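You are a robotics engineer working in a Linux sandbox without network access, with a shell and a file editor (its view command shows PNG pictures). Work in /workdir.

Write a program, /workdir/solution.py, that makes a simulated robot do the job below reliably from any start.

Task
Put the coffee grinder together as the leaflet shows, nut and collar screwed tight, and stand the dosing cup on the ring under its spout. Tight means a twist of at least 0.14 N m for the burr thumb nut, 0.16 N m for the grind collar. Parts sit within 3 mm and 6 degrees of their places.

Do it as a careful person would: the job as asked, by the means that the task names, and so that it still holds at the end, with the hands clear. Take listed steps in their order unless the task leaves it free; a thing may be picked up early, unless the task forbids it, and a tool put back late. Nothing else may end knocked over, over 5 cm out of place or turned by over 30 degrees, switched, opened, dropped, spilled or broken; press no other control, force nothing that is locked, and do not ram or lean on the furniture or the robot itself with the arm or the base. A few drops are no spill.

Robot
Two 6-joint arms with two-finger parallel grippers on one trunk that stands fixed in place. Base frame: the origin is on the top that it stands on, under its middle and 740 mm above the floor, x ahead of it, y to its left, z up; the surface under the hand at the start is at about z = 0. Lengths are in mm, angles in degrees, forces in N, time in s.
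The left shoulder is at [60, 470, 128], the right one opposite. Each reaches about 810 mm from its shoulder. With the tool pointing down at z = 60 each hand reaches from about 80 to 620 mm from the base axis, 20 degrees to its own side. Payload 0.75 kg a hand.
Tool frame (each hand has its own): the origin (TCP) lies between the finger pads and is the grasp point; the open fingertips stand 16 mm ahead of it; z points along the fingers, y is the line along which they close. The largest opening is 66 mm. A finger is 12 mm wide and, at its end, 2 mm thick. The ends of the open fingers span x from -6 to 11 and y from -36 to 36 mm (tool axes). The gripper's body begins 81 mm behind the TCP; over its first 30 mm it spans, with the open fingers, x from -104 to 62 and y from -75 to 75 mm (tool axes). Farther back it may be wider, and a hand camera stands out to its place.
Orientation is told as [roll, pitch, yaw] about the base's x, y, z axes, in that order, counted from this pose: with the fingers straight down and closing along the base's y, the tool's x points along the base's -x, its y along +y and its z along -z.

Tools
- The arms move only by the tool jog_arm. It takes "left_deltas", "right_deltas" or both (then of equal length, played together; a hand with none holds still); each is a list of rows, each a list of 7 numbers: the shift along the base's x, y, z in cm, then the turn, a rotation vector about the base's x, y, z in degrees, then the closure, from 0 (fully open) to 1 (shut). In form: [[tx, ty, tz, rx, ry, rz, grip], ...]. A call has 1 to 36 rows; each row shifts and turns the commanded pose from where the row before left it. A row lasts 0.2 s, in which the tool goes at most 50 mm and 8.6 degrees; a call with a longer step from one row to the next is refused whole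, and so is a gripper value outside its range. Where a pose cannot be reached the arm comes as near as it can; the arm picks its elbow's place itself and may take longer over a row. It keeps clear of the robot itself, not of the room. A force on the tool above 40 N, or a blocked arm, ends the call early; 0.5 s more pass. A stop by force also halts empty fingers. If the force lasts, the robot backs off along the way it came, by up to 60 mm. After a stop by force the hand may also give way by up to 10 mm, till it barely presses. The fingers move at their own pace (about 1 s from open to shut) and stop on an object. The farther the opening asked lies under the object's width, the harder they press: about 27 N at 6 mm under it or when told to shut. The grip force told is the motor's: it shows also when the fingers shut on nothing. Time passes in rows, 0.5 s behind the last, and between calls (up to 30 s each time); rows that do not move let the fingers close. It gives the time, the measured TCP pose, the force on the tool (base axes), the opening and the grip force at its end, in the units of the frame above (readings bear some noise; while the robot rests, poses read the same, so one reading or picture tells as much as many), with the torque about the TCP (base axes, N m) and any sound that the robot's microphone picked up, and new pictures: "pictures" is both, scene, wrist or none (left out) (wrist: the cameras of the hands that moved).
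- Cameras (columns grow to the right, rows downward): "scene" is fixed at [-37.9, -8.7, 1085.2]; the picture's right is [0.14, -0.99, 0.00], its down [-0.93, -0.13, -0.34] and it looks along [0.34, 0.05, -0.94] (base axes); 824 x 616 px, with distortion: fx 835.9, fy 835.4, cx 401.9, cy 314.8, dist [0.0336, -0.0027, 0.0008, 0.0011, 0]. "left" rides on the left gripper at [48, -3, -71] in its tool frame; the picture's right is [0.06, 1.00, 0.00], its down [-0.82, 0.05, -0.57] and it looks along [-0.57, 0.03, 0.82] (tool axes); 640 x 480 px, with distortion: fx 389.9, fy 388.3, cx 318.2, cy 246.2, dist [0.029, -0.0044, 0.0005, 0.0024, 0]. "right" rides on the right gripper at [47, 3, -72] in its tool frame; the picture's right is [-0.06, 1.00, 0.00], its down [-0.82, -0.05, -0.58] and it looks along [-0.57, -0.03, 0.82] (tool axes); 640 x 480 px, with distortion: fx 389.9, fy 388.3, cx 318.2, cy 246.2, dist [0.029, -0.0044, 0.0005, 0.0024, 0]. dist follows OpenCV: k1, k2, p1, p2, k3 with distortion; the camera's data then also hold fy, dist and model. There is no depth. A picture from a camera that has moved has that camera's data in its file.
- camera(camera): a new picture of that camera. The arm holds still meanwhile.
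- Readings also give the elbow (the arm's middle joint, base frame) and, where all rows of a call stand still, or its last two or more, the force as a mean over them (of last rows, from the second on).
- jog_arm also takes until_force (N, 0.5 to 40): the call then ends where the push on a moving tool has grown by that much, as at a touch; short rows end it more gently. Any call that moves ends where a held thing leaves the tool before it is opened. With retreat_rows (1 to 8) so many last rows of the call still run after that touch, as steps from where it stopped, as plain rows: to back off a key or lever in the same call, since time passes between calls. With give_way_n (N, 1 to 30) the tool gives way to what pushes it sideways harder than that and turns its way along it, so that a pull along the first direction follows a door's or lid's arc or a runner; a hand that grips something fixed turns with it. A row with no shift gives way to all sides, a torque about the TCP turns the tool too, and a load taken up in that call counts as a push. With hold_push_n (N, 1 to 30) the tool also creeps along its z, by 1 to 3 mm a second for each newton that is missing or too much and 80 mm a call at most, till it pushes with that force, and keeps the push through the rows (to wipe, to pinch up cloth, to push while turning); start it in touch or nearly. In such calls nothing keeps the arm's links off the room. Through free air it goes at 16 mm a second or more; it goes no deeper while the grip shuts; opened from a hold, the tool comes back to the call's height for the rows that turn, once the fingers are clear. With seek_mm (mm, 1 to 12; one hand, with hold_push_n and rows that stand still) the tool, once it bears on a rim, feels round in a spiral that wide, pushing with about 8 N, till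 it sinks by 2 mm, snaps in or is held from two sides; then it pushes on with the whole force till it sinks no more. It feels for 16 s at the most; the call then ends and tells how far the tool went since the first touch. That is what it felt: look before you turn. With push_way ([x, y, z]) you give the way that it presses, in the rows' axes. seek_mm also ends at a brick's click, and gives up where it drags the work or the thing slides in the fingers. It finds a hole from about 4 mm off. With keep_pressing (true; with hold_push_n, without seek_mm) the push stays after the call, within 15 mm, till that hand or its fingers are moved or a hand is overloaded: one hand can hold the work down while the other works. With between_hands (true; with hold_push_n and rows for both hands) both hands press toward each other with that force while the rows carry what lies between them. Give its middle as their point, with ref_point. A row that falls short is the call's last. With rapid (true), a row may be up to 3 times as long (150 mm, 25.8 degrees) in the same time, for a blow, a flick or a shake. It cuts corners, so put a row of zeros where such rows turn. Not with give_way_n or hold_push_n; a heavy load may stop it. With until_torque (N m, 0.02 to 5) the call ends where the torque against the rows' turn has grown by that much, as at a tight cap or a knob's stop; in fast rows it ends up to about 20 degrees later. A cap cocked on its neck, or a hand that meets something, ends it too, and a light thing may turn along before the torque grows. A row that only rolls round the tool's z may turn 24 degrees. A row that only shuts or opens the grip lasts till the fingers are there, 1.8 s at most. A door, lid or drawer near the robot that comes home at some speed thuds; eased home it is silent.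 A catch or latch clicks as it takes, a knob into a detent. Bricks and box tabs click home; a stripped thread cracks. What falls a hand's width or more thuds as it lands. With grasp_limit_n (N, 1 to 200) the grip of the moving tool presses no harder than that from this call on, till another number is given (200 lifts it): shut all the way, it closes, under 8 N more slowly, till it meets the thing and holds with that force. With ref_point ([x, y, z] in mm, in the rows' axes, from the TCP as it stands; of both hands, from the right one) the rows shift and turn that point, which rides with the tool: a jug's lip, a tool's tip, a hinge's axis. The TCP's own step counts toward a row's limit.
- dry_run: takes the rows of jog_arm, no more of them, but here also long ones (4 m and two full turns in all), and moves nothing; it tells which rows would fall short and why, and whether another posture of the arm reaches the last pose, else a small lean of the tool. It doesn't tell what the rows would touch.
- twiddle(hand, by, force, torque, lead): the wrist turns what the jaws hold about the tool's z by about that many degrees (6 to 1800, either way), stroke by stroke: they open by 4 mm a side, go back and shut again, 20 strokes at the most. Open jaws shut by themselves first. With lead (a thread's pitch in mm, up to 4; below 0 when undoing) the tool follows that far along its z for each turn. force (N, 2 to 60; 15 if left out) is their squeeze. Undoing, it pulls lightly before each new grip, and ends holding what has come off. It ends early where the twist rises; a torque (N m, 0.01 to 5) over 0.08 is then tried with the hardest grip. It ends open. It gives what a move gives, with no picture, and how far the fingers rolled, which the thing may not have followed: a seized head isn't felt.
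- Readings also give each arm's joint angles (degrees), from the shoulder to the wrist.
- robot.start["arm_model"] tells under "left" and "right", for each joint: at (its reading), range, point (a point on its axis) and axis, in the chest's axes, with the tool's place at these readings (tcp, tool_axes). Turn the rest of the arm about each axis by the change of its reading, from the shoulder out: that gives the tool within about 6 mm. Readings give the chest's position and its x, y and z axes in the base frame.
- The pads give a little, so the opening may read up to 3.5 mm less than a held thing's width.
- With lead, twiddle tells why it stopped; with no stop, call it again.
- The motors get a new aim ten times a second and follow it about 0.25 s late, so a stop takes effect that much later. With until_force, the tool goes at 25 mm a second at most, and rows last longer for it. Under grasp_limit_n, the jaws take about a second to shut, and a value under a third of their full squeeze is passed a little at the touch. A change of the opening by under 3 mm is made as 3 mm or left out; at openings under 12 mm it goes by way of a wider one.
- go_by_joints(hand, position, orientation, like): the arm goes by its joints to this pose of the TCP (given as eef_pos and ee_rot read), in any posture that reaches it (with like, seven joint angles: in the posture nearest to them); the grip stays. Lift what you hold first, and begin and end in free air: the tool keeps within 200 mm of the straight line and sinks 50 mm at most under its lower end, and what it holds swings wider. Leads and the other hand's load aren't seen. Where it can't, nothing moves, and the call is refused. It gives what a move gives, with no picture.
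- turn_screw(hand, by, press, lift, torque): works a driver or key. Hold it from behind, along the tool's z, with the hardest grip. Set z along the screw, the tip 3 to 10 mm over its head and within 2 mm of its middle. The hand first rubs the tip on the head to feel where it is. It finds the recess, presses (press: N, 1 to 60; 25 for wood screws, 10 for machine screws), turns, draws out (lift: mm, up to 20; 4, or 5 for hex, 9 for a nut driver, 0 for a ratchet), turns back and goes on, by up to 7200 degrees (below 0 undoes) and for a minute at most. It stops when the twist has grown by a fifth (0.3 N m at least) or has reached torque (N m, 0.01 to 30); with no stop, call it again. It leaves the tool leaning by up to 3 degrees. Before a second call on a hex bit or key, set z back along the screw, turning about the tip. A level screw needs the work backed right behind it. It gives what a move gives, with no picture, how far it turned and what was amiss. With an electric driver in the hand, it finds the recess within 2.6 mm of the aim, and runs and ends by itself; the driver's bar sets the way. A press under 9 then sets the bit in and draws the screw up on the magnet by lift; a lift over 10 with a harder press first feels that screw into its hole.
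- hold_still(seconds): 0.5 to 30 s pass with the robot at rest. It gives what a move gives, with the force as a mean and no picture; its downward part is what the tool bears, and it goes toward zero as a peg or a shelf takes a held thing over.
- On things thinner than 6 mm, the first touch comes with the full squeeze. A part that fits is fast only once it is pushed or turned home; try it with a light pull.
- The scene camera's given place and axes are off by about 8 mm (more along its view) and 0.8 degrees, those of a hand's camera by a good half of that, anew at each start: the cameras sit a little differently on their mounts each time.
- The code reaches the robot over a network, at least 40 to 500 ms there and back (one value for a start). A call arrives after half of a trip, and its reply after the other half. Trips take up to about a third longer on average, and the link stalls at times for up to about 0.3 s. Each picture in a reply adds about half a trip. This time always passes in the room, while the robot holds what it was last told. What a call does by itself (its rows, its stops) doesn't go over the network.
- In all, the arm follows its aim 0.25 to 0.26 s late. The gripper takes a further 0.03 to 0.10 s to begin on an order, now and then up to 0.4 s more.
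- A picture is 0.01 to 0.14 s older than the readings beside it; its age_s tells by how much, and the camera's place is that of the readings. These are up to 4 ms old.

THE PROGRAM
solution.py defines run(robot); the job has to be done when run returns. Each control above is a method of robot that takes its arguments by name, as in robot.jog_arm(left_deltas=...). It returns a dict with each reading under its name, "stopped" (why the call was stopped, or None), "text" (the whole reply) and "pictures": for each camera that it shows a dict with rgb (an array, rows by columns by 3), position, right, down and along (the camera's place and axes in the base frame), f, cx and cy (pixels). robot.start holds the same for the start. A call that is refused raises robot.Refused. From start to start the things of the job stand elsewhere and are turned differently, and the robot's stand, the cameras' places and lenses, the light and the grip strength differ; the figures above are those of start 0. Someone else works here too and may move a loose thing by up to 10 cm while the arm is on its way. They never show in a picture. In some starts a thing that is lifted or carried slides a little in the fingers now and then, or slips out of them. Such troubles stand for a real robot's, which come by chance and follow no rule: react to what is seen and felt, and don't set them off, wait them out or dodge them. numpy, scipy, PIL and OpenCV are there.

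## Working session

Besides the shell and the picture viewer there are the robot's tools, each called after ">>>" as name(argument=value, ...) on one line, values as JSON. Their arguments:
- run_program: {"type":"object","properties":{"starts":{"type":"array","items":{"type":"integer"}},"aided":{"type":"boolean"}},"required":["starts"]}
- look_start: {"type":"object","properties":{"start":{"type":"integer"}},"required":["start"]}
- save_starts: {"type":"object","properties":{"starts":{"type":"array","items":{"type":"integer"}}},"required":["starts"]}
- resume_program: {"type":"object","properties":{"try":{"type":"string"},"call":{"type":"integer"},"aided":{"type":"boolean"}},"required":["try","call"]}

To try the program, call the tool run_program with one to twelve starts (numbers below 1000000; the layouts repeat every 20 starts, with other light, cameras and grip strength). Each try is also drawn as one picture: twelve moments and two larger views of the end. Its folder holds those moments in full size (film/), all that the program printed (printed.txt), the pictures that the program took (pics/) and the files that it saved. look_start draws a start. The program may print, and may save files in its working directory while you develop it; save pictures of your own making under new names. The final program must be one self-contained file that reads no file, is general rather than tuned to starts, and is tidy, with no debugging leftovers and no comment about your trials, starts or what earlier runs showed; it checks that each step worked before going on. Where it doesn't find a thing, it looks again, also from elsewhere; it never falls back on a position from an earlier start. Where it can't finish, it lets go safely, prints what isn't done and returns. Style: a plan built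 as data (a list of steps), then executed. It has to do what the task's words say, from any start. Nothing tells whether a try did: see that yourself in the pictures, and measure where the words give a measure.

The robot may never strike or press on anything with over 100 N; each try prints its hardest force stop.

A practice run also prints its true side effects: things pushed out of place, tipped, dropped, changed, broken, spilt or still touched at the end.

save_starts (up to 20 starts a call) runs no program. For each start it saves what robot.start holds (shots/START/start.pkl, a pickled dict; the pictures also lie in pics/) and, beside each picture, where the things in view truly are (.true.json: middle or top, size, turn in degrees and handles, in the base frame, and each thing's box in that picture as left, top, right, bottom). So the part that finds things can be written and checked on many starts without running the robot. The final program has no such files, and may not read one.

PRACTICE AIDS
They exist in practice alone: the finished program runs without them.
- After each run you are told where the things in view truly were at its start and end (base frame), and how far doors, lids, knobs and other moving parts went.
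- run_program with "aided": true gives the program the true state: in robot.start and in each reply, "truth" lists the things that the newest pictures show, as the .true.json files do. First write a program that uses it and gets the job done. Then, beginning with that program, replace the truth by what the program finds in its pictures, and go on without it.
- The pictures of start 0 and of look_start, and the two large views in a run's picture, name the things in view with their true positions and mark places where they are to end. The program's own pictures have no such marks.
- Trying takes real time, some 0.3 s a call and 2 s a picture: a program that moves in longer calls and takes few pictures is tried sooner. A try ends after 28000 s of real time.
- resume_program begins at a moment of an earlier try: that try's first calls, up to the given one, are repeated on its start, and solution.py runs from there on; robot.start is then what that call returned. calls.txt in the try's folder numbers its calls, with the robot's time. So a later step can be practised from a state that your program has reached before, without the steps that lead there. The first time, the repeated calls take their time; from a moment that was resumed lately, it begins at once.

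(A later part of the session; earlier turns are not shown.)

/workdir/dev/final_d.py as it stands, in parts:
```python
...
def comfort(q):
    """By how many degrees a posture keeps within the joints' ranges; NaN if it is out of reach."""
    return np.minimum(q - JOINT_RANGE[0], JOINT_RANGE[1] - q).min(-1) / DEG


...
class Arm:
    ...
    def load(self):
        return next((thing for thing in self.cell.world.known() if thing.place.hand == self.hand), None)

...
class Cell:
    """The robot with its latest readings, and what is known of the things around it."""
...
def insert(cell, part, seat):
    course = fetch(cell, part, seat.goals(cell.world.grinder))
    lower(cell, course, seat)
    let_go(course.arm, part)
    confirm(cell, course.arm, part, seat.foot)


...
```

```bash
cd /workdir && cat src/50_motion.py
```

```text
# ---------------------------------------------------------------- keeping clear

FULL_OPENING, LIFT, BACK = 66, 45, 32
GRIPPER_BODY = np.array([*product((-32, -2, 28), (-75, -50, -25, 0, 25, 50, 75), (-81, -108)),
                         *product((-106, -80, -55), (-23, 0, 23), (-99, -145)),
                         *product((42, 62), (-10, 10), (-72, -102))], float)
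CUBE = np.array(list(product((-1, 1), repeat=3)))


def finger_points(opening):
    fingers = Fingers(opening)
    sections = [fingers.corners(side, depth) for side in (1, -1)
                for depth in (0, 4, 8, 13, 19, 26, 34, 43, 53, 65, 80)]
    return np.vstack(sections + [(corners + np.roll(corners, 1, 0)) / 2 for corners in sections])


def limb_balls(frames):
    """Centres and radii of balls that cover an arm up to its gripper."""
    shoulder, elbow, wrist, tool = (frames[i][..., None, :3, 3] for i in (0, 2, 3, 5))
    share = np.linspace(0, 1, 7)[1:, None]
    centres = [shoulder + (elbow - shoulder) * share, elbow + (wrist - elbow) * share,
               wrist + (tool - wrist) * share[:2]]
    return np.concatenate(centres, -2), np.r_[[55] * 6, [45] * 8]


ARM_FOOT = Turned([(0, 0), (110, 0), (110, 20), (72, 20), (72, 85), (56, 85), (56, 160), (0, 160)], [], [])
PEDESTAL = Turned([(0, 0), (52, 0), (52, 52), (46, 52), (46, 80), (32, 80), (32, 112), (0, 112)], [], [])
FIXTURES = [(PEDESTAL, np.eye(4)), (Box([0, 0, 400], [18, 18, 400], 18), shift(100 * Z) @ turn(Y, -25))]
FIXTURES += [(shape, shift([60, 470 * side, 0])) for side in SIDE.values()
             for shape in (ARM_FOOT, Box([-130, 0, 35], [75, 75, 35], 5))]


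class Room:
    """Distances from one arm, with its load, to all else that is known."""

    def __init__(self, world, hand, joints, opening, ignore=()):
        self.rig, self.wall = world.rigs[hand], world.wall
        things = world.known(*ignore)
        load = [apply(t.place.pose, t.shape.skin) for t in things if t.place.hand == hand]
        self.points = np.vstack([GRIPPER_BODY, finger_points(opening)] + load)
        self.padding = 5. * (np.arange(len(self.points)) < len(GRIPPER_BODY))
        self.solids = FIXTURES + [(t.shape, world.pose(t.place, joints)) for t in things if t.place.hand != hand]
        other = opposite(hand)
        frames = world.rigs[other].frames(joints[other])
        centres, radii = limb_balls(frames)
        self.balls = np.vstack([centres, apply(frames[-1], [(-50, 0, -100), (0, 0, -100), (0, 0, -25)])])
        self.radii = np.r_[radii, 85, 95, 60]

    def distance(self, points):
        """From points to the wall and to the things on the table."""
        gap = self.wall - points[..., 0]
        squares = (points * points).sum(-1)
        for shape, pose in self.solids:
            centre = apply(pose, shape.centre)
            near = squares - 2 * points @ centre + centre @ centre < (shape.radius + 90) ** 2
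            if near.any():
                gap[near] = np.minimum(gap[near], shape.distance(apply(inv(pose), points[near])))
        return gap

    def clearance(self, postures):
        frames = self.rig.frames(np.atleast_2d(postures))
        tool, hand = frames[-1], len(self.points)
        centres, sizes = limb_balls(frames)
        points = self.points @ tool[:, :3, :3].swapaxes(1, 2) + tool[:, None, :3, 3]
        points, radii = np.concatenate([points, centres[:, 3:]], 1), np.r_[self.padding, sizes[3:]]
        gap = np.minimum(points[..., 2], self.distance(points))
        few = np.r_[:len(GRIPPER_BODY):2, len(GRIPPER_BODY):hand:11, hand:len(radii)]
        gap[:, few] = np.minimum(gap[:, few], (norm(points[:, few, None] - self.balls) - self.radii).min(-1))
        upper_arm = norm(points[:, few[few < hand], None] - centres[:, None, :5]).min(-1) - 45
        off_axis = norm(frames[3][:, :2, 3] - self.rig.shoulder[:2]) - 40
        return np.min([(gap - radii).min(1), upper_arm.min(1), off_axis], axis=0).clip(max=50)

    def passable(self, a, b, margin):
        count = 2 + int(abs(b - a) @ (550, 550, 450, 220, 220, 110) / max(margin, 8))
        return self.clearance(np.linspace(a, b, count)).min() >= margin

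    def route(self, start, goal, margin=25):
        """Postures that lead from start to goal, found by growing a tree from each end."""
        margin = min(margin, self.clearance([start, goal]).min() - 3)
        dice, trees = np.random.default_rng(0), ([[start]], [[goal]])
        raised = np.array([0, -25, -10, 0, 0, 0]) * DEG
        if self.passable(start, goal, margin):
            return [goal]
        for attempt in range(300):
            middle = start + (goal - start) * dice.random() + raised * dice.random()
            via = np.clip(middle + dice.normal(size=6) * min(5 + attempt, 35) * DEG, *JOINT_RANGE)
            if self.clearance(via)[0] < 30:
                continue
            links = []
            for tree in trees:
                nearest = sorted(tree, key=lambda path: len(path) + norm(path[-1] - via))[:3]
                links.append(next((path for path in nearest if self.passable(path[-1], via, margin)), None))
                if links[-1]:
                    tree.append(links[-1] + [via])
            if all(links):
                return links[0][1:] + [via] + links[1][::-1]
        raise Trouble("no free way for the arm")


def opposite(hand):
    return "left" if hand == "right" else "right"


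# ---------------------------------------------------------------- moving an arm

RESTING = {hand: np.array([-15 * side, -32, 103, 0, 109, 0]) * DEG for hand, side in SIDE.items()}


class Arm:
    """One arm. Its joints stick: each comes to rest short of its aim, by an amount that is learnt."""

    def __init__(self, hand, cell):
        self.hand, self.cell, self.rig = hand, cell, cell.world.rigs[hand]
        self.closure, self.snags = 0., []
        self.lag = np.c_[[0, -.15, -.4, 0, 0, 0], [.15, .53, .38, .14, .24, .17]] * DEG
        self.lag_doubt = np.tile(np.diag([.3, .06]) ** 2 * DEG ** 2, (6, 1, 1))
        self.aim, self.anchored = self.lead(self.q, 0), False

    def reading(self, name):
        return self.cell.reply[f"{self.hand}_{name}"]

    @property
    def q(self):
        rotation = Rotation.from_euler("xyz", self.reading("ee_rot"), degrees=True).as_matrix()
        return posture(frame(rotation * (-1, 1, -1), self.reading("eef_pos") - self.rig.shoulder))

    @property
    def tool(self):
        return self.rig.tool(self.q)

    @property
    def opening(self):
        return self.reading("width")

    @property
    def other(self):
        return self.cell.arms[opposite(self.hand)]

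    @property
    def load(self):
        return next((thing for thing in self.cell.world.known() if thing.place.hand == self.hand), None)

    def grips(self, part):
        return -4 < self.opening - part.width < 2

    def joints(self, pose):
        q = self.rig.joints(pose)
        if not np.isfinite(q).all():
            raise Trouble(f"the {self.hand} arm cannot reach that far")
        return q

    def rows(self, aims, pace):
        """Rows of jog_arm through these aims, and the aim after each."""
        rows, after, last = [], [], self.aim
        for aim in aims:
            count = 1
            while True:
                steps = np.linspace(last, aim, count + 1)
                poses = chain(steps)[-1]
                shifts = np.diff(poses[:, :3, 3], axis=0)
                turns = Rotation.from_matrix(poses[1:, :3, :3] @ poses[:-1, :3, :3].swapaxes(1, 2)).as_rotvec() / DEG
                excess = max(norm(shifts).max() / pace, norm(turns).max() / 8.4)
                if excess <= 1:
                    break
                count = max(count + 1, int(count * excess))
            rows += np.c_[shifts / 10, turns, np.full(count, self.closure)].tolist()
            after += list(steps[1:])
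            last = aim
        return rows, after

    def play(self, aims, pace=45, **options):
        """Moves the aim through these postures; returns why the robot stopped early, or None."""
        rows, after = self.rows(aims, pace)
        for first in range(0, len(rows), 36):
            reply = self.cell.call("jog_arm", **{self.hand + "_deltas": rows[first:first + 36]}, **options)
            self.aim = after[first:first + 36][-1]
            if reply["stopped"] or "out of reach" in reply["text"]:
                note("  STOP", self.hand, reply["stopped"], [l for l in reply["text"].split("\n") if not l.startswith(("left_", "right_", "chest", "t:"))])
                self.aim, self.anchored = self.q, False
                return reply["stopped"] or "out of reach"
        return None

    def anchor(self):
        """Commands the aim outright, so that the rows count from a known pose."""
        if self.anchored:
            return
        pose = chain(self.aim)[-1]
        orientation = Rotation.from_matrix(pose[:3, :3] * (-1, 1, -1)).as_euler("xyz", degrees=True)
        like = self.aim / DEG * np.where([1, 0, 0, 1, 0, 1], -SIDE[self.hand], 1)
        with suppress(Trouble):
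            self.cell.call("go_by_joints", hand=self.hand, position=(pose[:3, 3] + self.rig.shoulder).tolist(),
                           orientation=orientation.tolist(), like=np.insert(like, 2, 0).tolist())
            self.anchored = True

    def lag_at(self, q):
        """Each joint's sag and its slack to either side; the shoulder's grow with the arm's weight on it."""
        lag = self.lag.copy()
        lag[1] += (6.7 * np.sin(q[1] + .2) + 4 * np.sin(q[1] + q[2])) * np.array([-.15, .07]) * DEG
        return lag

    def lead(self, q, heading):
        """The aim at which the joints come to rest at q when they move this way."""
        sag, slack = self.lag_at(q).T
        return q + sag + slack * np.sign(heading)

    def learn(self, before, travelled):
        q = self.q
        for joint, (moved, miss) in enumerate(zip(q - before, self.aim - self.lead(q, q - before))):
            doubt = self.lag_doubt[joint]
            doubt[0, 0] += (.005 * travelled) ** 2 + (.07 * DEG) ** 2
            if abs(moved) > .5 * DEG:
                way = np.array([1, np.sign(moved)])
                gain = doubt @ way / (way @ doubt @ way + (.2 * DEG) ** 2)
                self.lag[joint] += gain * miss
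                doubt -= np.outer(gain, way @ doubt)
        off, slack = self.aim - self.lead(q, 0), self.lag_at(q)[:, 1] + .1 * DEG
        self.lag[:, 0] += off - np.clip(off, -slack, slack)

    def push(self, path, pace=4):
        """Aims along these postures; the soft joints give way to whatever the hand meets."""
        headings = np.diff([self.q, *path], axis=0)
        aims = [self.lead(q, heading * (abs(heading) > .06 * DEG)) for q, heading in zip(path, headings)]
        stopped = self.play(aims + aims[-1:], pace)
        if stopped:
            self.snags.append(path[-1])
            raise Trouble(f"the {self.hand} arm stopped: {stopped}")

    def move(self, path, pace=45):
        """Moves through free air along these postures."""
        before = [self.q, *path]
        self.push(path, pace)
        if self.anchored:
            self.learn(before[-2], abs(path[-1] - before[0]).max())

    def line(self, pose):
        """Postures that take the tool straight to a pose."""
        start = self.tool
        way = log(inv(start) @ pose)
        count = 1 + int(norm(way[:3]) / 20 + norm(way[3:]) / (10 * DEG))
        return [self.joints(start @ exp(way * share)) for share in np.linspace(0, 1, count + 1)[1:]]

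    def glide(self, pose, pace=8):
        self.move(self.line(pose), pace)

    def settle(self, pose, point, across=.5, along=1.2, tries=12):
        """Corrects the pose until a point of the tool frame is where it should be, or something is in the way."""
        self.anchor()
        goal, lag, in_vain = apply(pose, point), self.lag.copy(), 0
        for attempt in range(tries):
            tool = self.tool
            miss = apply(tool, point) - goal
            level = abs(miss[2]) < along * (1 + attempt / 8)
            aligned = norm(log(inv(tool) @ pose)[3:]) < (1 + attempt / 4) * DEG
            if level and aligned and norm(miss[:2]) < across * (1 + attempt / 12):
                break
            if in_vain > 6.5:
                note("   BLOCKED", miss)
                self.lag = lag
                self.push([self.q])
                break
            wanted = frame((tool if aligned else pose)[:3, :3], 0)
            self.move([self.joints(shift(goal + level * miss[2] * Z - apply(wanted, point)) @ wanted)], pace=10)
            moved = norm(apply(self.tool, point) - apply(tool, point))
            in_vain = in_vain + norm(miss) if moved < .35 * norm(miss) else 0
        note("   settle", attempt, apply(self.tool, point) - goal)
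        if norm(apply(self.tool, point) - goal) > 2 + 2 * along:
            self.snags.append(self.q)
            raise Trouble(f"the {self.hand} hand does not get to the spot")

    def room(self):
        return Room(self.cell.world, self.hand, self.cell.joints, self.opening)

    def withdraw(self):
        """Backs the hand out of a tight spot, the way along which it gains the most room."""
        for _ in range(3):
            room, tool = self.room(), self.tool
            best, goal = room.clearance(self.q)[0], None
            if best >= 20:
                return
            sideways = [turn(Z, yaw)[:3, 0] for yaw in range(0, 360, 45)]
            for way in [Z, -tool[:3, 2], *(unit(Z + side) for side in sideways), *sideways]:
                path = self.rig.joints(np.array([shift(way * step) @ tool for step in (2, 5, 9, 14, 21, 30)]))
                if comfort(path).min() > -5:
                    gaps = room.clearance(path)
                    if (merit := gaps.min() + .1 * (gaps[-1] - gaps.min()) + way[2]) > best:
                        best, goal = merit, shift(30 * way) @ tool
            if goal is None:
                return
            self.glide(goal)

    def travel(self, goal):
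        self.withdraw()
        self.anchor()
        self.move(self.room().route(self.q, goal))

    def approach(self, pose):
        """Brings the hand to just behind a pose, the last stretch along its fingers."""
        near = pose @ shift(-BACK * Z)
        farther = [q for back in (28, 14) if comfort(q := self.rig.joints(near @ shift(-back * Z))) >= 0]
        self.travel(farther[0] if farther else self.joints(near))
        self.glide(near)

    def rise(self, height):
        self.glide(shift(height * Z) @ self.tool, 10)

    def rest(self):
        if abs(self.q - RESTING[self.hand]).max() > 3 * DEG:
            self.travel(RESTING[self.hand])

    def set_opening(self, opening, **options):
        closure = float(np.clip(1 - opening / FULL_OPENING, 0, 1))
        if closure != self.closure or options:
            self.closure = closure
            self.play([self.aim] * 2, **options)


class Cell:
    """The robot with its latest readings, and what is known of the things around it."""

    def __init__(self, robot):
        self.robot, self.reply, self.world = robot, robot.start, World()
        self.arms = {hand: Arm(hand, self) for hand in SIDE}

    def call(self, tool, **arguments):
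        try:
            self.reply = {**self.reply, "stopped": None, **getattr(self.robot, tool)(**arguments)}
        except self.robot.Refused as refusal:
            note("  REFUSED", tool, refusal)
            raise Trouble(f"{tool} was refused: {refusal}") from refusal
        return self.reply

    @property
    def joints(self):
        return {hand: arm.q for hand, arm in self.arms.items()}

    def snapshot(self, arm):
        arm.play([arm.aim], pictures="wrist")
        return Picture(self.reply["pictures"][arm.hand], arm.hand, self.joints)

    def picture(self, arm):
        """A new picture from an arm's camera, with the robot's own parts left out."""
        picture = self.snapshot(arm)
        view = inv(self.world.camera(picture))
        for each in self.arms.values():
            for hull in Fingers(each.opening).hulls():
                picture.hide(picture.free, apply(view @ each.tool, hull), 4)
            for centre in limb_balls(each.rig.frames(each.q))[0][:9 if each is arm else None]:
                picture.hide(picture.free, apply(view, centre + 32 * CUBE), 4)
        picture.hide(picture.free, apply(view @ arm.other.tool, GRIPPER_BODY), 4)
        return picture

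    def look(self, arm, *things):
        """Takes a picture and corrects the map by it; tells for each thing whether it shows."""
        picture = self.picture(arm)
        return [self.world.follow(picture, thing) for thing in things]
```

```bash
cd /workdir && cat src/55_finding.py
```

```text
# ---------------------------------------------------------------- finding things

TABLE_DEPTH = 850
TABLE = (-.6, .4), (-.05, .05), (-.06, .06)
TABLE_IN_ANY_LIGHT = (-1.2, .8), (-.06, .1), (-.07, .07)
HIDDEN, OTHER, BARE, HIT = range(4)


def resting(shape, rest):
    """The pose of a shape that lies in this attitude on the table, with its middle over the origin."""
    skin = apply(rest, shape.skin)
    return shift(-np.r_[skin[:, :2].mean(0), 0 if upright(rest) else skin[:, 2].min() - .6]) @ rest


def solids(world, *but):
    return FIXTURES + [(thing.shape, thing.place.pose) for thing in world.known(*but) if not thing.place.hand]


def uncovered(picture, view, covers):
    """The pixels that none of the (shape, pose) pairs covers."""
    shown = picture.free.copy()
    for skin in (apply(pose, shape.skin) for shape, pose in covers):
        picture.hide(shown, apply(view, np.vstack([skin, skin * (1, 1, 0)])), 1)
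    shown[[0, -1]] = shown[:, [0, -1]] = 0
    return shown


class Search:
    """Looks over the table for the silhouette of a shape in a thing's colour, in several pictures at once."""

    def __init__(self, world, pictures, thing, shape):
        self.shape, self.views, self.wall = shape, [], world.wall
        self.middle, self.step = shape.skin.mean(0), .9 * shape.radius ** .5
        scales = np.linspace(.55, 1.45, 97)[np.random.default_rng(0).permutation(97)]
        self.probes = self.middle + scales[:, None] * (np.resize(shape.skin, (97, 3)) - self.middle)
        self.inner = scales < 1
        self.solids = solids(world, thing)
        for picture in pictures:
            view = inv(world.camera(picture))
            marks = np.where(picture.coloured(thing.colours), HIT, np.where(picture.coloured([TABLE]), BARE, OTHER))
            self.views.append((picture, view, np.uint8(marks * uncovered(picture, view, self.solids))))

    def read(self, points, widen=0):
        """What each picture shows at the points."""
        for picture, view, marks in self.views:
            seen = apply(view, points)
            marks = cv2.dilate(marks, np.ones((widen, widen))) * (marks > 0) if widen else marks
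            yield picture.read(marks, picture.project(seen)) * (seen[..., 2] > 60)

    def contrast(self, poses):
        """How much more of the colour lies inside the silhouette than around it, where the table should show."""
        points = np.float32(self.probes @ poses[:, :3, :3].swapaxes(1, 2) + poses[:, None, :3, 3])
        worth = np.where(self.inner[:, None], (0, 0, 0, 1), (0, -.4, 0, -1))
        total, seen = np.zeros((2,) + points.shape[:2])
        for marks in self.read(points):
            total, seen = total + worth[range(len(worth)), marks], seen + (marks != HIDDEN)
        return sum(total[:, part].sum(1) / (seen[:, part].sum(1) + 40) for part in (self.inner, ~self.inner))

    def polish(self, pose, twist):
        for share in (.6, .6, .3, .3, .15):
            pivot = shift(apply(pose, self.middle))
            poses = np.array([pivot @ shift(self.step * (x * X + y * Y)) @ turn(Z, yaw * twist) @ inv(pivot) @ pose
                              for x, y, yaw in product((0, -share, share), repeat=3)])
            scores = self.contrast(poses)
            pose = poses[scores.argmax()]
        return scores.max(), pose

    def best(self, rests, count, around=0 * Z, within=np.inf):
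        """The likeliest poses on the table near a spot, each with its contrast."""
        rests = np.array([resting(self.shape, rest) for rest in rests])
        height = np.mean([apply(rest, self.middle)[2] for rest in rests])
        area = (max(self.wall - TABLE_DEPTH + 15, -70), max(self.wall - 30, 660)), (-650, 650)
        spots = np.stack(np.meshgrid(*(np.arange(*span, self.step) for span in area), [height]), -1).reshape(-1, 3)
        spots = spots[norm((spots - around)[:, :2]) < within]
        marks = np.reshape(list(self.read(np.float32(spots), widen=int(2 * self.step))), (len(self.views), len(spots)))
        spots = spots[(marks == HIT).sum(0) > .4 * (marks != HIDDEN).sum(0) + .3]
        for shape, pose in self.solids:
            spots = spots[shape.distance(apply(inv(pose), spots)) > 0]
        if not len(spots):
            return []
        poses = np.tile(rests, (len(spots), 1, 1, 1))
        poses[..., :2, 3] += spots[:, None, :2]
        scores = np.max([self.contrast(poses[:, k]) for k in range(0, len(rests), 1 + len(rests) // 3)], axis=0)
        poses = poses[np.argsort(-scores)[:150]].reshape(-1, 4, 4)
        scores, found = self.contrast(poses), []
        while len(found) < count and scores.max() > .05:
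            pose = poses[scores.argmax()]
            found.append(self.polish(pose, 12))
            scores[norm(((poses - pose) @ np.r_[self.middle, 1])[:, :2]) < 1.5 * self.shape.radius] = 0
        return sorted(found, key=lambda entry: -entry[0])

    def fits_in(self, pose):
        skin = apply(pose, self.shape.skin)
        return all(shape.distance(apply(inv(where), skin)).min() > -4 for shape, where in self.solids)


def showing(world, pictures, thing, place):
    """The pictures in which enough of a thing would show, those with the most first."""
    counts = []
    for picture in pictures:
        seen = world.predict(picture.hand, picture.joints, place)[0]
        pixels = picture.project(apply(seen, thing.shape.skin))
        counts.append(picture.usable(pixels).mean() * (apply(seen, thing.shape.centre)[2] > 60))
    return [pictures[i] for i in np.argsort(counts)[::-1] if counts[i] > .3]


def sight_in_all(world, pictures, thing):
    for picture in showing(world, pictures, thing, thing.place):
        if world.sight(picture, thing, least=.6) and thing.name == "grinder":
            world.adjust()
    world.adjust()


def find_grinder(world, pictures):
    grinder, body = world.grinder, Grinder.body
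    for _, pose in Search(world, pictures, grinder, body).best(body.rests[:6], 1):
        poses = [shift(apply(pose, body.centre) * (1, 1, 0)) @ turn(Z, yaw) @ shift(-body.centre * (1, 1, 0))
                 for yaw in range(0, 360, 10)]
        places = [Place(grinder.shape, pose, spread(20, .2, .2, 8)) for pose in poses]
        for picture in showing(world, pictures, grinder, places[0]):
            guesses = [world.expect(picture, place)[0] for place in places]
            fit = locate(picture, grinder.shape, guesses, world.expect(picture, places[0])[1], keep=10)
            if fit and fit.support > .68 and fit.count > 150:
                pose = world.camera(picture) @ fit.pose
                grinder.put(shift(pose[:3, 3] * (1, 1, 0)) @ turn(Z, bearing(pose[:3, 0])), spread(40, .2, .2, 10))
                world.record(picture, grinder.place, fit)
                world.adjust(3)
                sight_in_all(world, [other for other in pictures if other is not picture], grinder)
                return True
    return False


def find_wall(world, pictures):
    """The wall stands where the table ends."""
    depths = np.arange(560, 900, 5)
    spots = np.stack(np.meshgrid(np.arange(-400, 401, 20), depths, [0]), -1)[:, :, 0, [1, 0, 2]]
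    marks = np.array(list(Search(world, pictures, world.grinder, Grinder.body).read(spots)))
    lead = np.cumsum((marks == BARE).sum((0, 2)) - (marks == OTHER).sum((0, 2)))
    world.wall = depths[lead.argmax()]


def at_rest(thing, pose):
    """A place on a level top, which leaves a thing free only to shift along it and turn on it."""
    if not thing.width:
        return Place(thing.shape, pose, np.array([8, 8, 4, 1 * DEG, 1 * DEG, 3 * DEG]))
    if upright(pose):
        return Place(thing.shape, pose, spread(4, .2, .2, .01))
    up = abs(pose[2, :3])
    sigma = np.r_[.1 + 4 * np.sqrt(1.0001 - up ** 2), (.3 + 8 * up[:2]) * DEG, 1e-4]
    return Place(thing.shape, pose, sigma, sigma)


def backing(world, pictures, thing, place):
    """How well the edges in the pictures bear out a place."""
    fits = [fit for picture in showing(world, pictures, thing, place)[:5] if (fit := world.fit(picture, thing, place))]
    return sum(fit.support * fit.count for fit in fits) / (sum(fit.count for fit in fits) + 20)


def candidates(search, thing, around, within):
    """Poses at which a thing's colour shows, with their contrasts; a part within range may have fallen over."""
    shape = thing.shape
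    if not thing.width:
        return search.best(shape.rests, 5, around, within)
    found = search.best(shape.rests[:1], 5, around, within)
    for contrast, pose in search.best(shape.rests[1:], 3, around, within) if np.isfinite(within) else ():
        spot = shift(apply(pose, search.middle) * (1, 1, 0))
        found += [(contrast, search.polish(spot @ resting(shape, rest), 0)[1]) for rest in shape.rests[1:]]
    return [(contrast, pose) for contrast, pose in found if search.fits_in(pose)]


def find(world, pictures, thing, around=0 * Z, within=np.inf):
    """Seeks a thing on the table, at its supposed place and within a range of a spot, and enters it in the map."""
    supposed, thing.place, verdicts = [thing.place.pose] if thing.place else [], None, []
    if thing.name == "grinder":
        return find_grinder(world, pictures)
    search, axis = Search(world, pictures, thing, thing.shape), supposed[0][:3, 2] if supposed else Z
    poses = [(max(search.contrast(pose[None])[0], .2), pose) for pose in supposed]
    for contrast, pose in poses + candidates(search, thing, around, within):
        place = at_rest(thing, pose)
        merit = backing(world, pictures, thing, place) + contrast / 2
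        misses = sum(norm(apply(pose, thing.shape.centre) - spot) < 12 for spot in thing.misses)
        if merit > .68 + .03 * misses ** 2 or not thing.width and contrast > .25:
            note("    ", thing.name, contrast, pose[:3, 3], pose[:3, 2], merit, misses)
            verdicts.append((merit - .1 * misses + .03 * pose[:3, 2] @ axis, place))
    if verdicts:
        thing.place = max(verdicts, key=itemgetter(0))[1]
        sight_in_all(world, pictures, thing)
    return bool(verdicts)


def on_table(world):
    """The small things that are loose on the table."""
    return [thing for thing in world.known() if not thing.place.hand and thing.middle[2] < 60]


def neighbours(world, part, within):
    others = sorted(on_table(world), key=lambda thing: norm(thing.middle - part.middle))
    return [other for other in others if other is not part and norm(other.middle - part.middle) < within]


def disturbed(world, picture, part):
    """Whether a picture shows that a part's neighbour is gone, or something where the table should be bare."""
    fits = [world.fit(picture, other) for other in neighbours(world, part, 220)]
    around = np.vstack([circle(part.middle, radius, 36)[:, :3] for radius in (85, 170)])
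    around = np.clip(around, (world.wall - TABLE_DEPTH + 60, -560, 0), (world.wall - 40, 560, 0))
    view, far = inv(world.camera(picture)), np.ones_like(picture.free)
    picture.hide(far, apply(view, around), 0)
    strange = uncovered(picture, view, solids(world)) > far | picture.coloured([TABLE_IN_ANY_LIGHT])
    return (any(fit and fit.support < .25 and fit.count > 40 for fit in fits)
            or cv2.erode(np.uint8(strange), np.ones((12, 12))).any())
```

View /workdir/runs/047_start201/pics/000_scene.png

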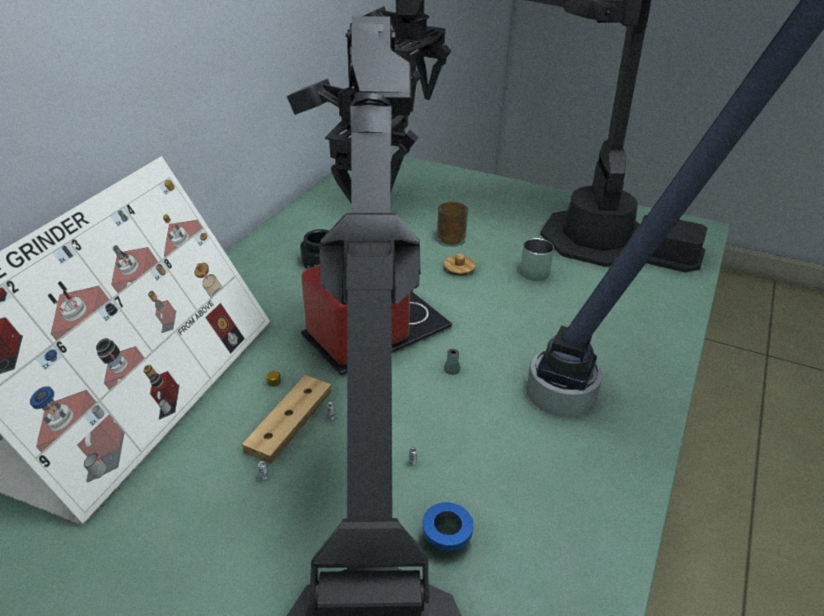

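```bash
cd /workdir && sed -n 1,440p src/70_skills.py
```

```text
# ---------------------------------------------------------------- looking

SURVEY = [((260, 380), -10, -10), ((440, 470), -150, 0), ((440, 470), -70, 0), ((370, 180), 60, 0),
          ((370, 180), -15, 0), ((370, 180), -90, 0), ((260, 120), -200, 0), ((110, 240), -30, -10),
          ((110, 240), -80, -10)]


def wake(cell):
    """Takes both arms to rest, and learns from its own fingers how each camera is mounted."""
    for arm in cell.arms.values():
        arm.anchor()
        arm.move([np.r_[arm.q[0], RESTING[arm.hand][1:]], RESTING[arm.hand]])
    for arm in cell.arms.values():
        place = Place(Fingers(0), np.eye(4), spread(.02, .02, .02, .02), hand=arm.hand)
        for opening, depths in ((FULL_OPENING, (-12, -6, 0, 6, 12)), (20, (0,))):
            arm.set_opening(opening)
            picture = cell.snapshot(arm)
            seen, covariance = cell.world.expect(picture, place)
            fit = locate(picture, Fingers(arm.opening), [shift(d * Z) @ seen for d in depths], covariance, keep=5)
            note("  fingers", arm.hand, fit and fit.support)
            if fit and fit.support > .45:
                cell.world.record(picture, place, fit)
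                cell.world.adjust()
        arm.set_opening(FULL_OPENING)


def survey(cell, twist):
    """Pictures of the whole table; the twist varies the views."""
    pictures = []
    for arm in cell.arms.values():
        arm.other.rest()
        side = SIDE[arm.hand]
        for (x, y), yaw, tilt in SURVEY:
            postures = [arm.rig.joints(tool_pose([x, y * side, z], (yaw + twist) * side, tilt)) for z in (320, 370)]
            for q in [q for q in postures if comfort(q) >= 0 and arm.room().clearance(q)[0] > 30][:1]:
                arm.travel(q)
                pictures.append(cell.picture(arm))
        arm.rest()
    return pictures


def picture_from(arm, target, distance, yaw, tilt):
    """A picture of a target from near this view, or None if the arm finds no such view."""
    q = viewpoint(arm, target, distance, yaw, tilt)
    if q is None:
        return None
    arm.travel(q)
    return arm.cell.picture(arm)


def view(arm, things, target, distance, yaw, tilt):
    """Looks at things from near this view; tells for each whether it shows."""
    picture = picture_from(arm, target, distance, yaw, tilt)
    return [picture and arm.cell.world.follow(picture, thing) for thing in things]


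def pictures_around(cell, spot, distance):
    """Pictures of the table around a spot, from several sides."""
    pictures = []
    for arm in cell.arms.values():
        heading = bearing(spot - arm.rig.shoulder)
        for turned in (-60, 0, 60) if norm(spot - arm.rig.shoulder) < 400 + distance * 1.2 else ():
            arm.other.rest()
            pictures.append(picture_from(arm, spot * (1, 1, 0), distance, heading + turned, 0))
    return list(filter(None, pictures))


def forget(thing, spot):
    note("  FORGET", thing.name, spot)
    thing.place, thing.last_spot = None, spot


def rule_out(thing):
    """Takes a thing off the map, and distrusts the spot from then on."""
    thing.misses += (thing.middle,)
    forget(thing, thing.middle)


def recover_place(cell, thing):
    """Seeks a thing that is not on the map: near where it last was, then all over the table."""
    if thing.place:
        return
    last = thing.last_spot
    searches = [(partial(pictures_around, cell, last, 330), 180)] * bool(last.any())
    searches += [(partial(survey, cell, twist), 1000) for twist in (20, -25)]
    for search, within in searches:
        pictures = search()
        for _ in range(3):
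            if not find(cell.world, pictures, thing, last, within):
                break
            spot = thing.middle
            if find(cell.world, pictures_around(cell, spot, 190 + thing.shape.radius), thing, spot, 40):
                note("  FOUND", thing.name, thing.middle, thing.place.pose[:3, 2], truth(cell, thing))
                return
            thing.misses += (spot,)
    raise Trouble(f"the {thing.name} is nowhere to be seen")


def review(cell):
    """Looks over the table again, and seeks the things that have been moved."""
    pictures = survey(cell, 0)
    for thing in on_table(cell.world):
        note("   backing", thing.name, backing(cell.world, pictures, thing, thing.place))
        if backing(cell.world, pictures, thing, thing.place) < .5:
            forget(thing, thing.middle)
    for thing in cell.world.things.values():
        with suppress(Trouble):
            recover_place(cell, thing)


def take_stock(cell):
    """Maps the table, and the grinder from close by."""
    world = cell.world
    pictures = survey(cell, 0)
    if not find(world, pictures, world.grinder):
        pictures += survey(cell, 20)
    for thing in world.things.values():
        if not thing.place:
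            find(world, pictures, thing)
    if not world.grinder.place:
        raise Trouble("the grinder is nowhere to be seen")
    find_wall(world, pictures)
    note("MAP", world.wall, [(t.name, t.place and t.place.pose[:2, 3].round()) for t in world.things.values()])
    del pictures
    for thing in world.things.values():
        if thing.width:
            recover_place(cell, thing)
    for arm in cell.arms.values():
        arm.other.rest()
        for turned, distance, tilt in ((-45, 260, 20), (45, 260, 20), (0, 230, 40)):
            target = apply(world.grinder.place.pose, Grinder.SEAT * Z)
            view(arm, [world.grinder], target, distance, bearing(target - arm.rig.shoulder) + turned, tilt)


# ---------------------------------------------------------------- taking and setting down

def scout(cell, arm, part, distance, yaw, tilt):
    """Looks at a part and its surroundings before the hand goes nearer; tells whether the part shows."""
    picture = picture_from(arm, part.middle, distance + part.width / 2, yaw, tilt)
    shown = picture and cell.world.follow(picture, part)
    if picture and part.reviews < 2 and disturbed(cell.world, picture, part):
        note("DISTURBED", part.name, distance, "call", cell.robot.n)
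        part.reviews += 1
        if arm.room().clearance(arm.rig.joints(shift(LIFT * Z) @ arm.tool))[0] > 15:
            arm.rise(LIFT)
        review(cell)
        raise Trouble(f"things have been moved near the {part.name}")
    return shown


def pick(cell, part, grasp):
    arm = grasp.arm
    arm.other.rest()
    arm.set_opening(FULL_OPENING)
    pose, fallen = grasp.on(part), not upright(part.place.pose)
    hover = shift(4 * fallen * Z)
    yaw, tilt = bearing(pose[:3, 1]) - 90, max(np.arcsin(pose[2, 0]) / -DEG, 0)
    side = np.sign((bearing(part.middle - arm.rig.shoulder) - yaw + 180) % 360 - 179.9)
    views = (300, yaw + 30 * side, 0), (190, yaw + 55 * side, tilt), (160, yaw, tilt)
    shown = [scout(cell, arm, part, *each) for each in views]
    there = any(shown[1:]) and shown[-1] is not False
    if there:
        arm.set_opening(part.width + 18)
        arm.approach(grasp.on(part))
        there = cell.look(arm, part) != [False]
    if there:
        arm.glide(hover @ grasp.on(part))
        cell.look(arm, part)
        arm.settle(hover @ grasp.on(part), PINCH, .7, 1)
        if fallen:
            arm.push([arm.joints(grasp.on(part))])
        arm.set_opening(0, grasp_limit_n=part.squeeze)
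        note("  grip", arm.opening, arm.reading("gripper_force"), truth(cell, part))
    if not (there and arm.grips(part)):
        arm.set_opening(part.width + 18)
        arm.withdraw()
        rule_out(part)
        raise Trouble(f"the {part.name} is not where it was")
    part.taken_from = part.place.pose @ grasp.stance
    part.hold(arm.hand, grasp.held(part), .6 + fallen, 1)
    cell.look(arm, part)
    arm.rise(LIFT)
    check_hold(arm, part)
    note("  held", arm.opening, truth(cell, part))


def check_hold(arm, part, *others):
    """Feels whether the part is still in the hand, and looks how it sits there."""
    if not arm.grips(part):
        raise Trouble(f"the {part.name} has slipped from the {arm.hand} hand")
    return arm.cell.look(arm, *others, part)


def let_go(arm, part, pressing=True):
    """Stops pressing, opens the fingers, leaving the part where it is, and backs the hand off."""
    pose, part.left_by = arm.tool @ part.place.pose, (arm, arm.q)
    if pressing:
        arm.push([arm.q])
    arm.set_opening(part.width + 7)
    part.put(pose, SEATED, LOOSE)
    arm.glide(arm.tool @ shift(-BACK * Z))


def set_down(arm, part):
    """Puts the held part on a free spot of the table, as nearly upright as the grip allows, or else back."""
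    choices = *table_goals(arm.cell.world, part), [table_goal(part.taken_from)]
    options = (best_course(arm, part, inv(part.place.pose), goals) for goals in choices)
    course = next((course for effort, course in options if np.isfinite(effort)), None)
    if course is None:
        raise Trouble(f"there is no place to set the {part.name} down")
    high, low, spot = course.way
    note("SET DOWN", part.name, course.base.place.pose[:3, 3], course.base.place.pose[:3, 2])
    arm.travel(arm.joints(course.tool(high)))
    check_hold(arm, part)
    course.glide(low, 2, 1.5)
    course.press(spot - 4 * unit(low))
    check_hold(arm, part)
    let_go(arm, part)
    if upright(course.base.place.pose):
        part.put(shift(part.place.pose[:3, 3] * (1, 1, 0)), spread(3, .2, .2, .01))
    else:
        arm.snags.append(arm.q)
        arm.withdraw()
        forget(part, part.middle)


def make_room(cell, part):
    """Sets aside a part that crowds this one. If there is none, this one is likely not where it seemed."""
    for other in neighbours(cell.world, part, 110):
        grasp = other.width and choose_grasp(cell, other, next(table_goals(cell.world, other)))
        if grasp:
            note("MAKE ROOM", part.name, other.name)
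            pick(cell, other, grasp)
            set_down(grasp.arm, other)
            return
    rule_out(part)
    raise Trouble(f"neither hand can take the {part.name}")


def fetch(cell, part, goals):
    """Gets a part into a hand that can bring it to one of the goals, by way of the table if need be."""
    for _ in range(4):
        recover_place(cell, part)
        if not part.place.hand:
            grasps = (choose_grasp(cell, part, some) for some in (goals, *table_goals(cell.world, part)))
            grasp = next(filter(None, grasps), None)
            if grasp is None:
                make_room(cell, part)
                continue
            pick(cell, part, grasp)
        arm = cell.arms[part.place.hand]
        effort, course = best_course(arm, part, inv(part.place.pose), goals)
        if np.isfinite(effort):
            return course
        set_down(arm, part)
    raise Trouble(f"neither hand can bring the {part.name} to its place")


# ---------------------------------------------------------------- fitting parts

@dataclass
class Seat:
    """A part's place in the grinder's frame. Its foot passes a loose mouth, then the rim of the close fit."""
    foot: np.ndarray
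    rim: float
    mouth: float

    def at(self, height):
        return np.r_[self.foot[:2], height]

    def goals(self, grinder, twist=0):
        heights = (grinder.shape.height + 25, self.mouth + 7, self.foot[2])
        return [Goal(grinder, np.array([self.at(z) for z in heights]), twist)]


def jostle(thing):
    """Allows for a small slide of a thing that has been touched."""
    thing.put(thing.place.pose, spread(1, .01, .01, .5))


def line_up(cell, course, foot):
    """Holds a part over its place, measures it against the grinder with both cameras, and brings it near."""
    arm, part, grinder = course.arm, course.part, cell.world.grinder
    arm.other.rest()
    arm.travel(arm.joints(course.tool(course.way[0])))
    shown = check_hold(arm, part, grinder)[:1]
    target = apply(grinder.place.pose, (course.way[0] + foot) / 2)
    heading = bearing(target - arm.other.rig.shoulder)
    to_closing_line = (bearing(arm.tool[:3, 1]) - heading + 90) % 180 - 90
    arm.other.set_opening(FULL_OPENING)
    shown += view(arm.other, [grinder, part], target, 220, heading + to_closing_line / 2, 35)[:1]
    arm.other.rest()
    if not any(shown):
        forget(grinder, target)
        raise Trouble("the grinder is not where it was")
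    course.glide(foot, 1.5, 2)
    check_hold(arm, part, grinder)
    note("  lined up", course.foot, shown, truth(cell, part))


def feel_in(course):
    """Lets the robot feel for the opening that the part stands on."""
    arm = course.arm
    arm.play([arm.aim] * 10, hold_push_n=8, seek_mm=5, push_way=[0, 0, -1])
    arm.aim, arm.anchored = arm.lead(arm.q, 0), False
    note("   seek ->", course.foot, [l for l in arm.cell.reply["text"].split("\n") if not l.startswith(("left", "right", "chest", "t:"))])


def lower(cell, course, seat):
    """Works a part down into its seat. Where it stalls it is rubbed about, and at last the robot feels for the way."""
    arm, part, depth, stalls = course.arm, course.part, seat.foot[2], 0
    deep_enough = depth + np.clip((seat.rim - depth) / 3, 2.5, 5)
    line_up(cell, course, seat.at(seat.mouth + 7))
    course.glide(seat.at(seat.rim + 2.5), .45, 1)
    while (height := course.foot[2]) > (deep_enough if stalls else depth + 1) and stalls < 5:
        target = max(height - 7, depth - 3)
        if stalls:
            course.rub(seat.at(target - stalls), .7 * stalls)
        else:
            course.press(seat.at(target))
        if course.foot[2] > max((height + target) / 2, depth + 1):
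            stalls += 1
            check_hold(arm, part)
    if course.foot[2] > deep_enough:
        feel_in(course)
    check_hold(arm, part)
    jostle(cell.world.grinder)
    note("  lowered", course.foot, stalls, truth(cell, part))
    if course.foot[2] > deep_enough:
        arm.snags.append(arm.q)
        arm.rise(course.way[0][2] - course.foot[2])
        raise Trouble(f"the {part.name} does not go in")


def glances(arm, things, target):
    """Looks at things from where the hand is, then from other sides; yields what each picture shows."""
    yield arm.cell.look(arm, *things)
    for each, turned in product((arm, arm.other), (45, -45)):
        each.other.rest()
        each.set_opening(FULL_OPENING)
        yield view(each, things, target, 170, bearing(target - each.rig.shoulder) + turned, 25)


def confirm(cell, arm, part, foot):
    """Checks that a part sits at its place, and counts it to the grinder from then on."""
    grinder = cell.world.grinder
    part.put(grinder.place.pose @ shift(foot), SEATED, None if isinstance(part.shape, Coil) else LOOSE)
    arm.set_opening(FULL_OPENING)
    seen = False
    for _, shown in glances(arm, [grinder, part], part.middle):
        placed, seen = inv(grinder.place.pose) @ part.place.pose, seen or shown
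        note("  confirm", part.name, shown, placed[:3, 3] - foot, between(placed[:3, 2], Z), truth(cell, part))
        if shown and norm(placed[:3, 3] - foot) < 2.8 and between(placed[:3, 2], Z) < 6:
            grinder.shape.add(part.shape, foot)
            del cell.world.things[part.name]
            return
    if not seen:
        forget(part, part.middle)
    raise Trouble(f"the {part.name} does not sit right")


def insert(cell, part, seat):
    course = fetch(cell, part, seat.goals(cell.world.grinder))
    lower(cell, course, seat)
    let_go(course.arm, part)
    confirm(cell, course.arm, part, seat.foot)


# ---------------------------------------------------------------- screwing

@dataclass
class Thread:
    """A thread on the grinder's axis, whose last turns are made in steps split this finely.

    It is tight once, in so many grips, the twist has been up by rise (N m) over so many steps.
    """
    start: Seat
    end: float
    pitch: float
    split: int
    rise: float
    steps: int
    grips: int


FIRST_TURN, MOST_RISE = 96, .27


def start_thread(cell, part, thread):
    """Sets a part on its thread, gives it a first turn and pulls to see that it has caught."""
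    seat = thread.start
    course = fetch(cell, part, seat.goals(cell.world.grinder, FIRST_TURN))
    arm = course.arm
    if seat.rim - seat.foot[2] > 3:
        lower(cell, course, seat)
    else:
        line_up(cell, course, seat.at(seat.mouth + 7))
        course.glide(seat.at(seat.rim + 2.5), .45, 1)
        course.press(seat.foot - 3 * Z)
        course.rub(seat.foot - 3 * Z, 1.2)
    arm.anchor()
    foot = course.foot
    arm.push([arm.joints(course.tool(foot - 3 * Z, angle)) for angle in range(6, FIRST_TURN + 1, 6)])
    note("   turned", course.foot, arm.opening)
    course.spin -= FIRST_TURN
    course.press(course.foot + 10 * Z)
    jostle(cell.world.grinder)
    check_hold(arm, part)
    note("   pulled", course.foot, truth(cell, part))
    if course.foot[2] > seat.foot[2] + 3.5:
        arm.rise(course.way[0][2] - course.foot[2])
        raise Trouble(f"the {part.name} has not caught its thread")
    let_go(arm, part)
    part.put(cell.world.grinder.place.pose @ shift(seat.foot), SEATED, LOOSE)


def height_on_axis(cell, part):
    """How high a part sits on the grinder's axis; infinite if it is elsewhere."""
    if not part.place or part.place.hand:
        return np.inf
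    placed = inv(cell.world.grinder.place.pose) @ part.place.pose
    return placed[2, 3] if norm(placed[:2, 3]) < 4 and between(placed[:3, 2], Z) < 12 else np.inf


def take_up(cell, part, thread, stroke):
    """Takes a new grip on a part that is on its thread, at the start of a stroke."""
    arm, grinder = stroke.arm, cell.world.grinder
    jostle(grinder)
    part.put(grinder.place.pose @ shift(stroke.height * Z), SEATED, LOOSE)
    shown = cell.look(arm, grinder, part)[1]
    note("   ", truth(cell, part))
    if shown is False:
        forget(part, part.place.pose[:3, 3])
    if height_on_axis(cell, part) < thread.start.rim + 2:
        stroke.height = max(height_on_axis(cell, part), thread.end)
        arm.settle(stroke.tool(stroke.spins[0]), PINCH, .8, 1.2)
        arm.set_opening(0, grasp_limit_n=part.squeeze)
        if arm.grips(part):
```

>>> save_starts(starts=[201])

```text
shots/201: start.pkl, pics/000_scene.true.json, pics/000_right.true.json, pics/000_left.true.json
```

```bash
cd /workdir && cat > dev/r201.py <<'E'
import sys,pickle,glob;sys.path.insert(0,'/workdir/dev')
import numpy as np, final_d as M
np.set_printoptions(precision=1,suppress=True)
for k in [201]+list(range(20)):
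    s=pickle.load(open(f'/workdir/shots/{k}/start.pkl','rb'))
    class R: start=s
    c=M.Cell(R)
    for h,a in c.arms.items():
        print(k,h,np.array(s[h+'_eef_pos']),np.array(s[h+'_joint angles']),a.q/M.DEG, 'comfort %.0f'%M.comfort(a.q))
E
python3 dev/r201.py; cat runs/047_start201/printed.txt | head
```

```text
201 left [289.3  27.4 268.7] [ 62.6  43.4   0.   13.7   0.1 123.6  62.5] [-62.6  43.1  14.1   0.  123.4 -62.6] comfort -16
201 right [ 392.6 -327.2  271.1] [23.3  1.5  0.  80.1  0.  99.1 23.2] [23.3  1.5 79.9 -0.1 99.1 23.2] comfort 23
0 left [281.7  72.  268.4] [ 60.9  22.7   0.   50.6   0.  107.4  60.9] [-60.9  22.7  50.5   0.  107.4 -60.9] comfort 15
0 right [ 313.6 -165.   269.5] [ 50.3   8.5   0.   71.3   0.  100.8  50.1] [ 50.3   8.6  71.1  -0.  100.9  50.2] comfort 21
1 left [282.9  66.9 269. ] [ 61.1  24.4   0.   47.8   0.1 108.6  61. ] [-61.1  24.4  47.8  -0.  108.7 -61. ] comfort 13
1 right [ 342.5 -240.8  271.1] [39.   1.8  0.  79.6  0.  99.2 38.9] [39.1  1.8 79.5 -0.1 99.2 39. ] comfort 23
2 left [282.2  68.  269. ] [ 61.1  23.9   0.   48.6   0.1 108.3  61. ] [-61.   23.9  48.5  -0.1 108.3 -61.1] comfort 14
2 right [ 311.4 -169.2  269.9] [ 50.1   7.6   0.   72.3   0.  100.7  50. ] [ 50.1   7.6  72.3  -0.  100.7  50. ] comfort 21
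3 left [335.3 116.2 269.6] [ 52.1  20.8   0.   53.4   0.  106.6  52.1] [-52.1  20.8  53.4  -0.  106.5 -52.1] comfort 15
3 right [ 293.5 -198.3  297.2] [ 49.2   1.7   0.   74.7   0.1 104.2  49.1] [ 49.3   1.7  74.6   0.1 104.2  49.1] comfort 18
4 left [286.4  46.9 269. ] [ 61.8  31.    0.   36.6   0.  113.2  61.7] [-61.9  31.1  36.5   0.  113.3 -61.7] comfort 7
4 right [ 322.7 -266.8  270.8] [37.8 -4.3  0.  86.9 -0.1 98.1 37.7] [37.8 -4.2 86.8 -0.1 98.2 37.8] comfort 24
5 left [294.2 197.6 291.7] [ 49.3   1.8   0.   75.6   0.  103.2  49.3] [-49.3   1.8  75.6   0.  103.3 -49.3] comfort 19
5 right [284.3 -60.8 268.8] [ 61.3  26.1   0.   45.    0.  109.6  61.2] [ 61.3  26.   45.   -0.  109.6  61.2] comfort 12
6 left [303.1 184.1 270.2] [49.6  4.2  0.  76.7  0.  99.8 49.5] [-49.7   4.2  76.7   0.1  99.8 -49.7] comfort 22
6 right [277.6 -85.  305.8] [ 60.5  22.8   0.   42.8   0.  115.   60.5] [ 60.6  22.8  42.8  -0.1 115.   60.5] comfort 7
7 left [284.5 212.  313.2] [ 49.   -0.6   0.   74.3   0.  106.9  48.9] [-49.   -0.6  74.3   0.1 106.9 -49. ] comfort 15
7 right [288.4 -32.6 268.3] [ 62.4  37.7   0.   24.6   0.  118.5  62.3] [ 62.4  37.7  24.7   0.  118.4  62.3] comfort -5
8 left [304.7 181.1 268.6] [49.7  4.9  0.  76.1  0.1 99.7 49.6] [-49.7   4.9  76.2  -0.1  99.6 -49.7] comfort 22
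8 right [ 334.3 -117.8  267.5] [ 52.1  20.3   0.   54.6   0.  106.1  52. ] [ 52.1  20.3  54.5  -0.  106.1  52. ] comfort 16
9 left [335.2 116.1 268.8] [ 52.1  20.9   0.   53.4   0.1 106.6  52.1] [-52.1  20.8  53.4  -0.  106.5 -52.1] comfort 15
9 right [ 302.3 -185.6  313. ] [ 49.6   6.    0.   65.9   0.  108.7  49.5] [ 49.6   6.1  65.9  -0.1 108.7  49.6] comfort 13
10 left [287.7  42.4 268.5] [ 62.   32.5   0.   34.2   0.  114.   61.9] [-62.   32.6  33.9   0.  114.2 -62. ] comfort 4
10 right [ 340.4 -242.6  269.9] [39.   1.3  0.  80.5  0.2 98.8 38.8] [39.   1.3 80.4  0.1 98.9 38.9] comfort 23
11 left [303.4 183.8 270.1] [49.7  4.3  0.  76.6  0.  99.8 49.6] [-49.7   4.3  76.6   0.1  99.8 -49.6] comfort 22
11 right [276.4 -88.9 299.3] [ 60.4  20.8   0.   47.4   0.  112.6  60.4] [ 60.4  20.8  47.3  -0.  112.6  60.4] comfort 9
12 left [339.4 102.9 268.3] [ 52.7  24.4   0.   47.8   0.1 108.5  52.6] [-52.7  24.5  47.7  -0.  108.6 -52.7] comfort 13
12 right [ 314.  -164.3  268.8] [ 50.3   8.7   0.   71.1   0.  100.9  50.2] [ 50.3   8.8  71.   -0.  100.9  50.3] comfort 21
13 left [313.5 165.2 269.9] [ 50.2   8.6   0.   71.    0.  101.1  50.1] [-50.2   8.7  70.9  -0.  101.2 -50.2] comfort 21
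13 right [ 327.4 -135.6  269.5] [ 51.4  15.8   0.   61.    0.  104.   51.2] [ 51.3  15.8  60.9   0.  104.1  51.2] comfort 18
14 left [329.1 131.8 268.8] [ 51.5  16.8   0.   59.7   0.  104.4  51.4] [-51.5  16.7  59.8   0.1 104.3 -51.5] comfort 18
14 right [ 321.5 -148.7  270.1] [ 50.9  12.5   0.   65.7   0.  102.5  50.7] [ 50.9  12.5  65.6  -0.  102.6  50.8] comfort 19
15 left [396.7 470.5 265.8] [-0.1 -3.6  0.  87.   0.1 97.1 -0.1] [ 0.1 -3.6 86.9 -0.1 97.2  0. ] comfort 25
15 right [ 375.9 -308.1  270.3] [27.2  0.1  0.  81.8 -0.1 98.8 27.1] [27.2  0.1 81.8 -0.1 98.7 27.1] comfort 23
16 left [286.9  42.8 268.9] [ 62.   32.4   0.   34.1   0.1 114.2  61.9] [-62.   32.4  34.1  -0.1 114.2 -61.9] comfort 4
16 right [ 279.3 -217.2  300.3] [ 48.9  -2.9   0.   79.6   0.3 103.8  48.7] [ 48.9  -2.9  79.5   0.3 103.8  48.7] comfort 18
17 left [269.8 109.  300.9] [ 59.9  15.3   0.   55.5   0.  109.9  59.8] [-59.8  15.3  55.5  -0.  109.9 -59.8] comfort 12
17 right [ 305.  -180.5  270.5] [49.7  4.9  0.  75.7  0.1 99.9 49.5] [49.7  5.  75.7  0.  99.9 49.5] comfort 22
18 left [299.6 189.7 271.2] [49.4  2.8  0.  78.4  0.  99.4 49.3] [-49.5   2.8  78.3   0.   99.4 -49.4] comfort 23
18 right [288.8 -34.2 268.2] [ 62.3  37.    0.   26.    0.  117.9  62.3] [ 62.3  37.   26.   -0.  117.9  62.3] comfort -4
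19 left [316.7 159.5 270.5] [ 50.4   9.9   0.   69.1   0.  101.6  50.4] [-50.4   9.9  69.1  -0.1 101.5 -50.4] comfort 20
19 right [285.1 -55.7 268.6] [ 61.5  27.6   0.   42.5   0.  110.7  61.3] [ 61.5  27.8  42.2   0.  110.8  61.3] comfort 11
numpy/linalg/_linalg.py:2431: RuntimeWarning: invalid value encountered in det
  r = _umath_linalg.det(a, signature=signature)
Not done, as SVD did not converge: calibrate the cameras; find the grinder and its parts; put the first spring into its pocket; put the second spring into its pocket; put the third spring into its pocket; slide the cone burr onto the shaft; screw the thumb nut tight on the shaft; set the ring burr on the springs; screw the collar tight over the ring burr; put the hopper into the collar; put the lid on the hopper; stand the cup on the ring under the spout
```

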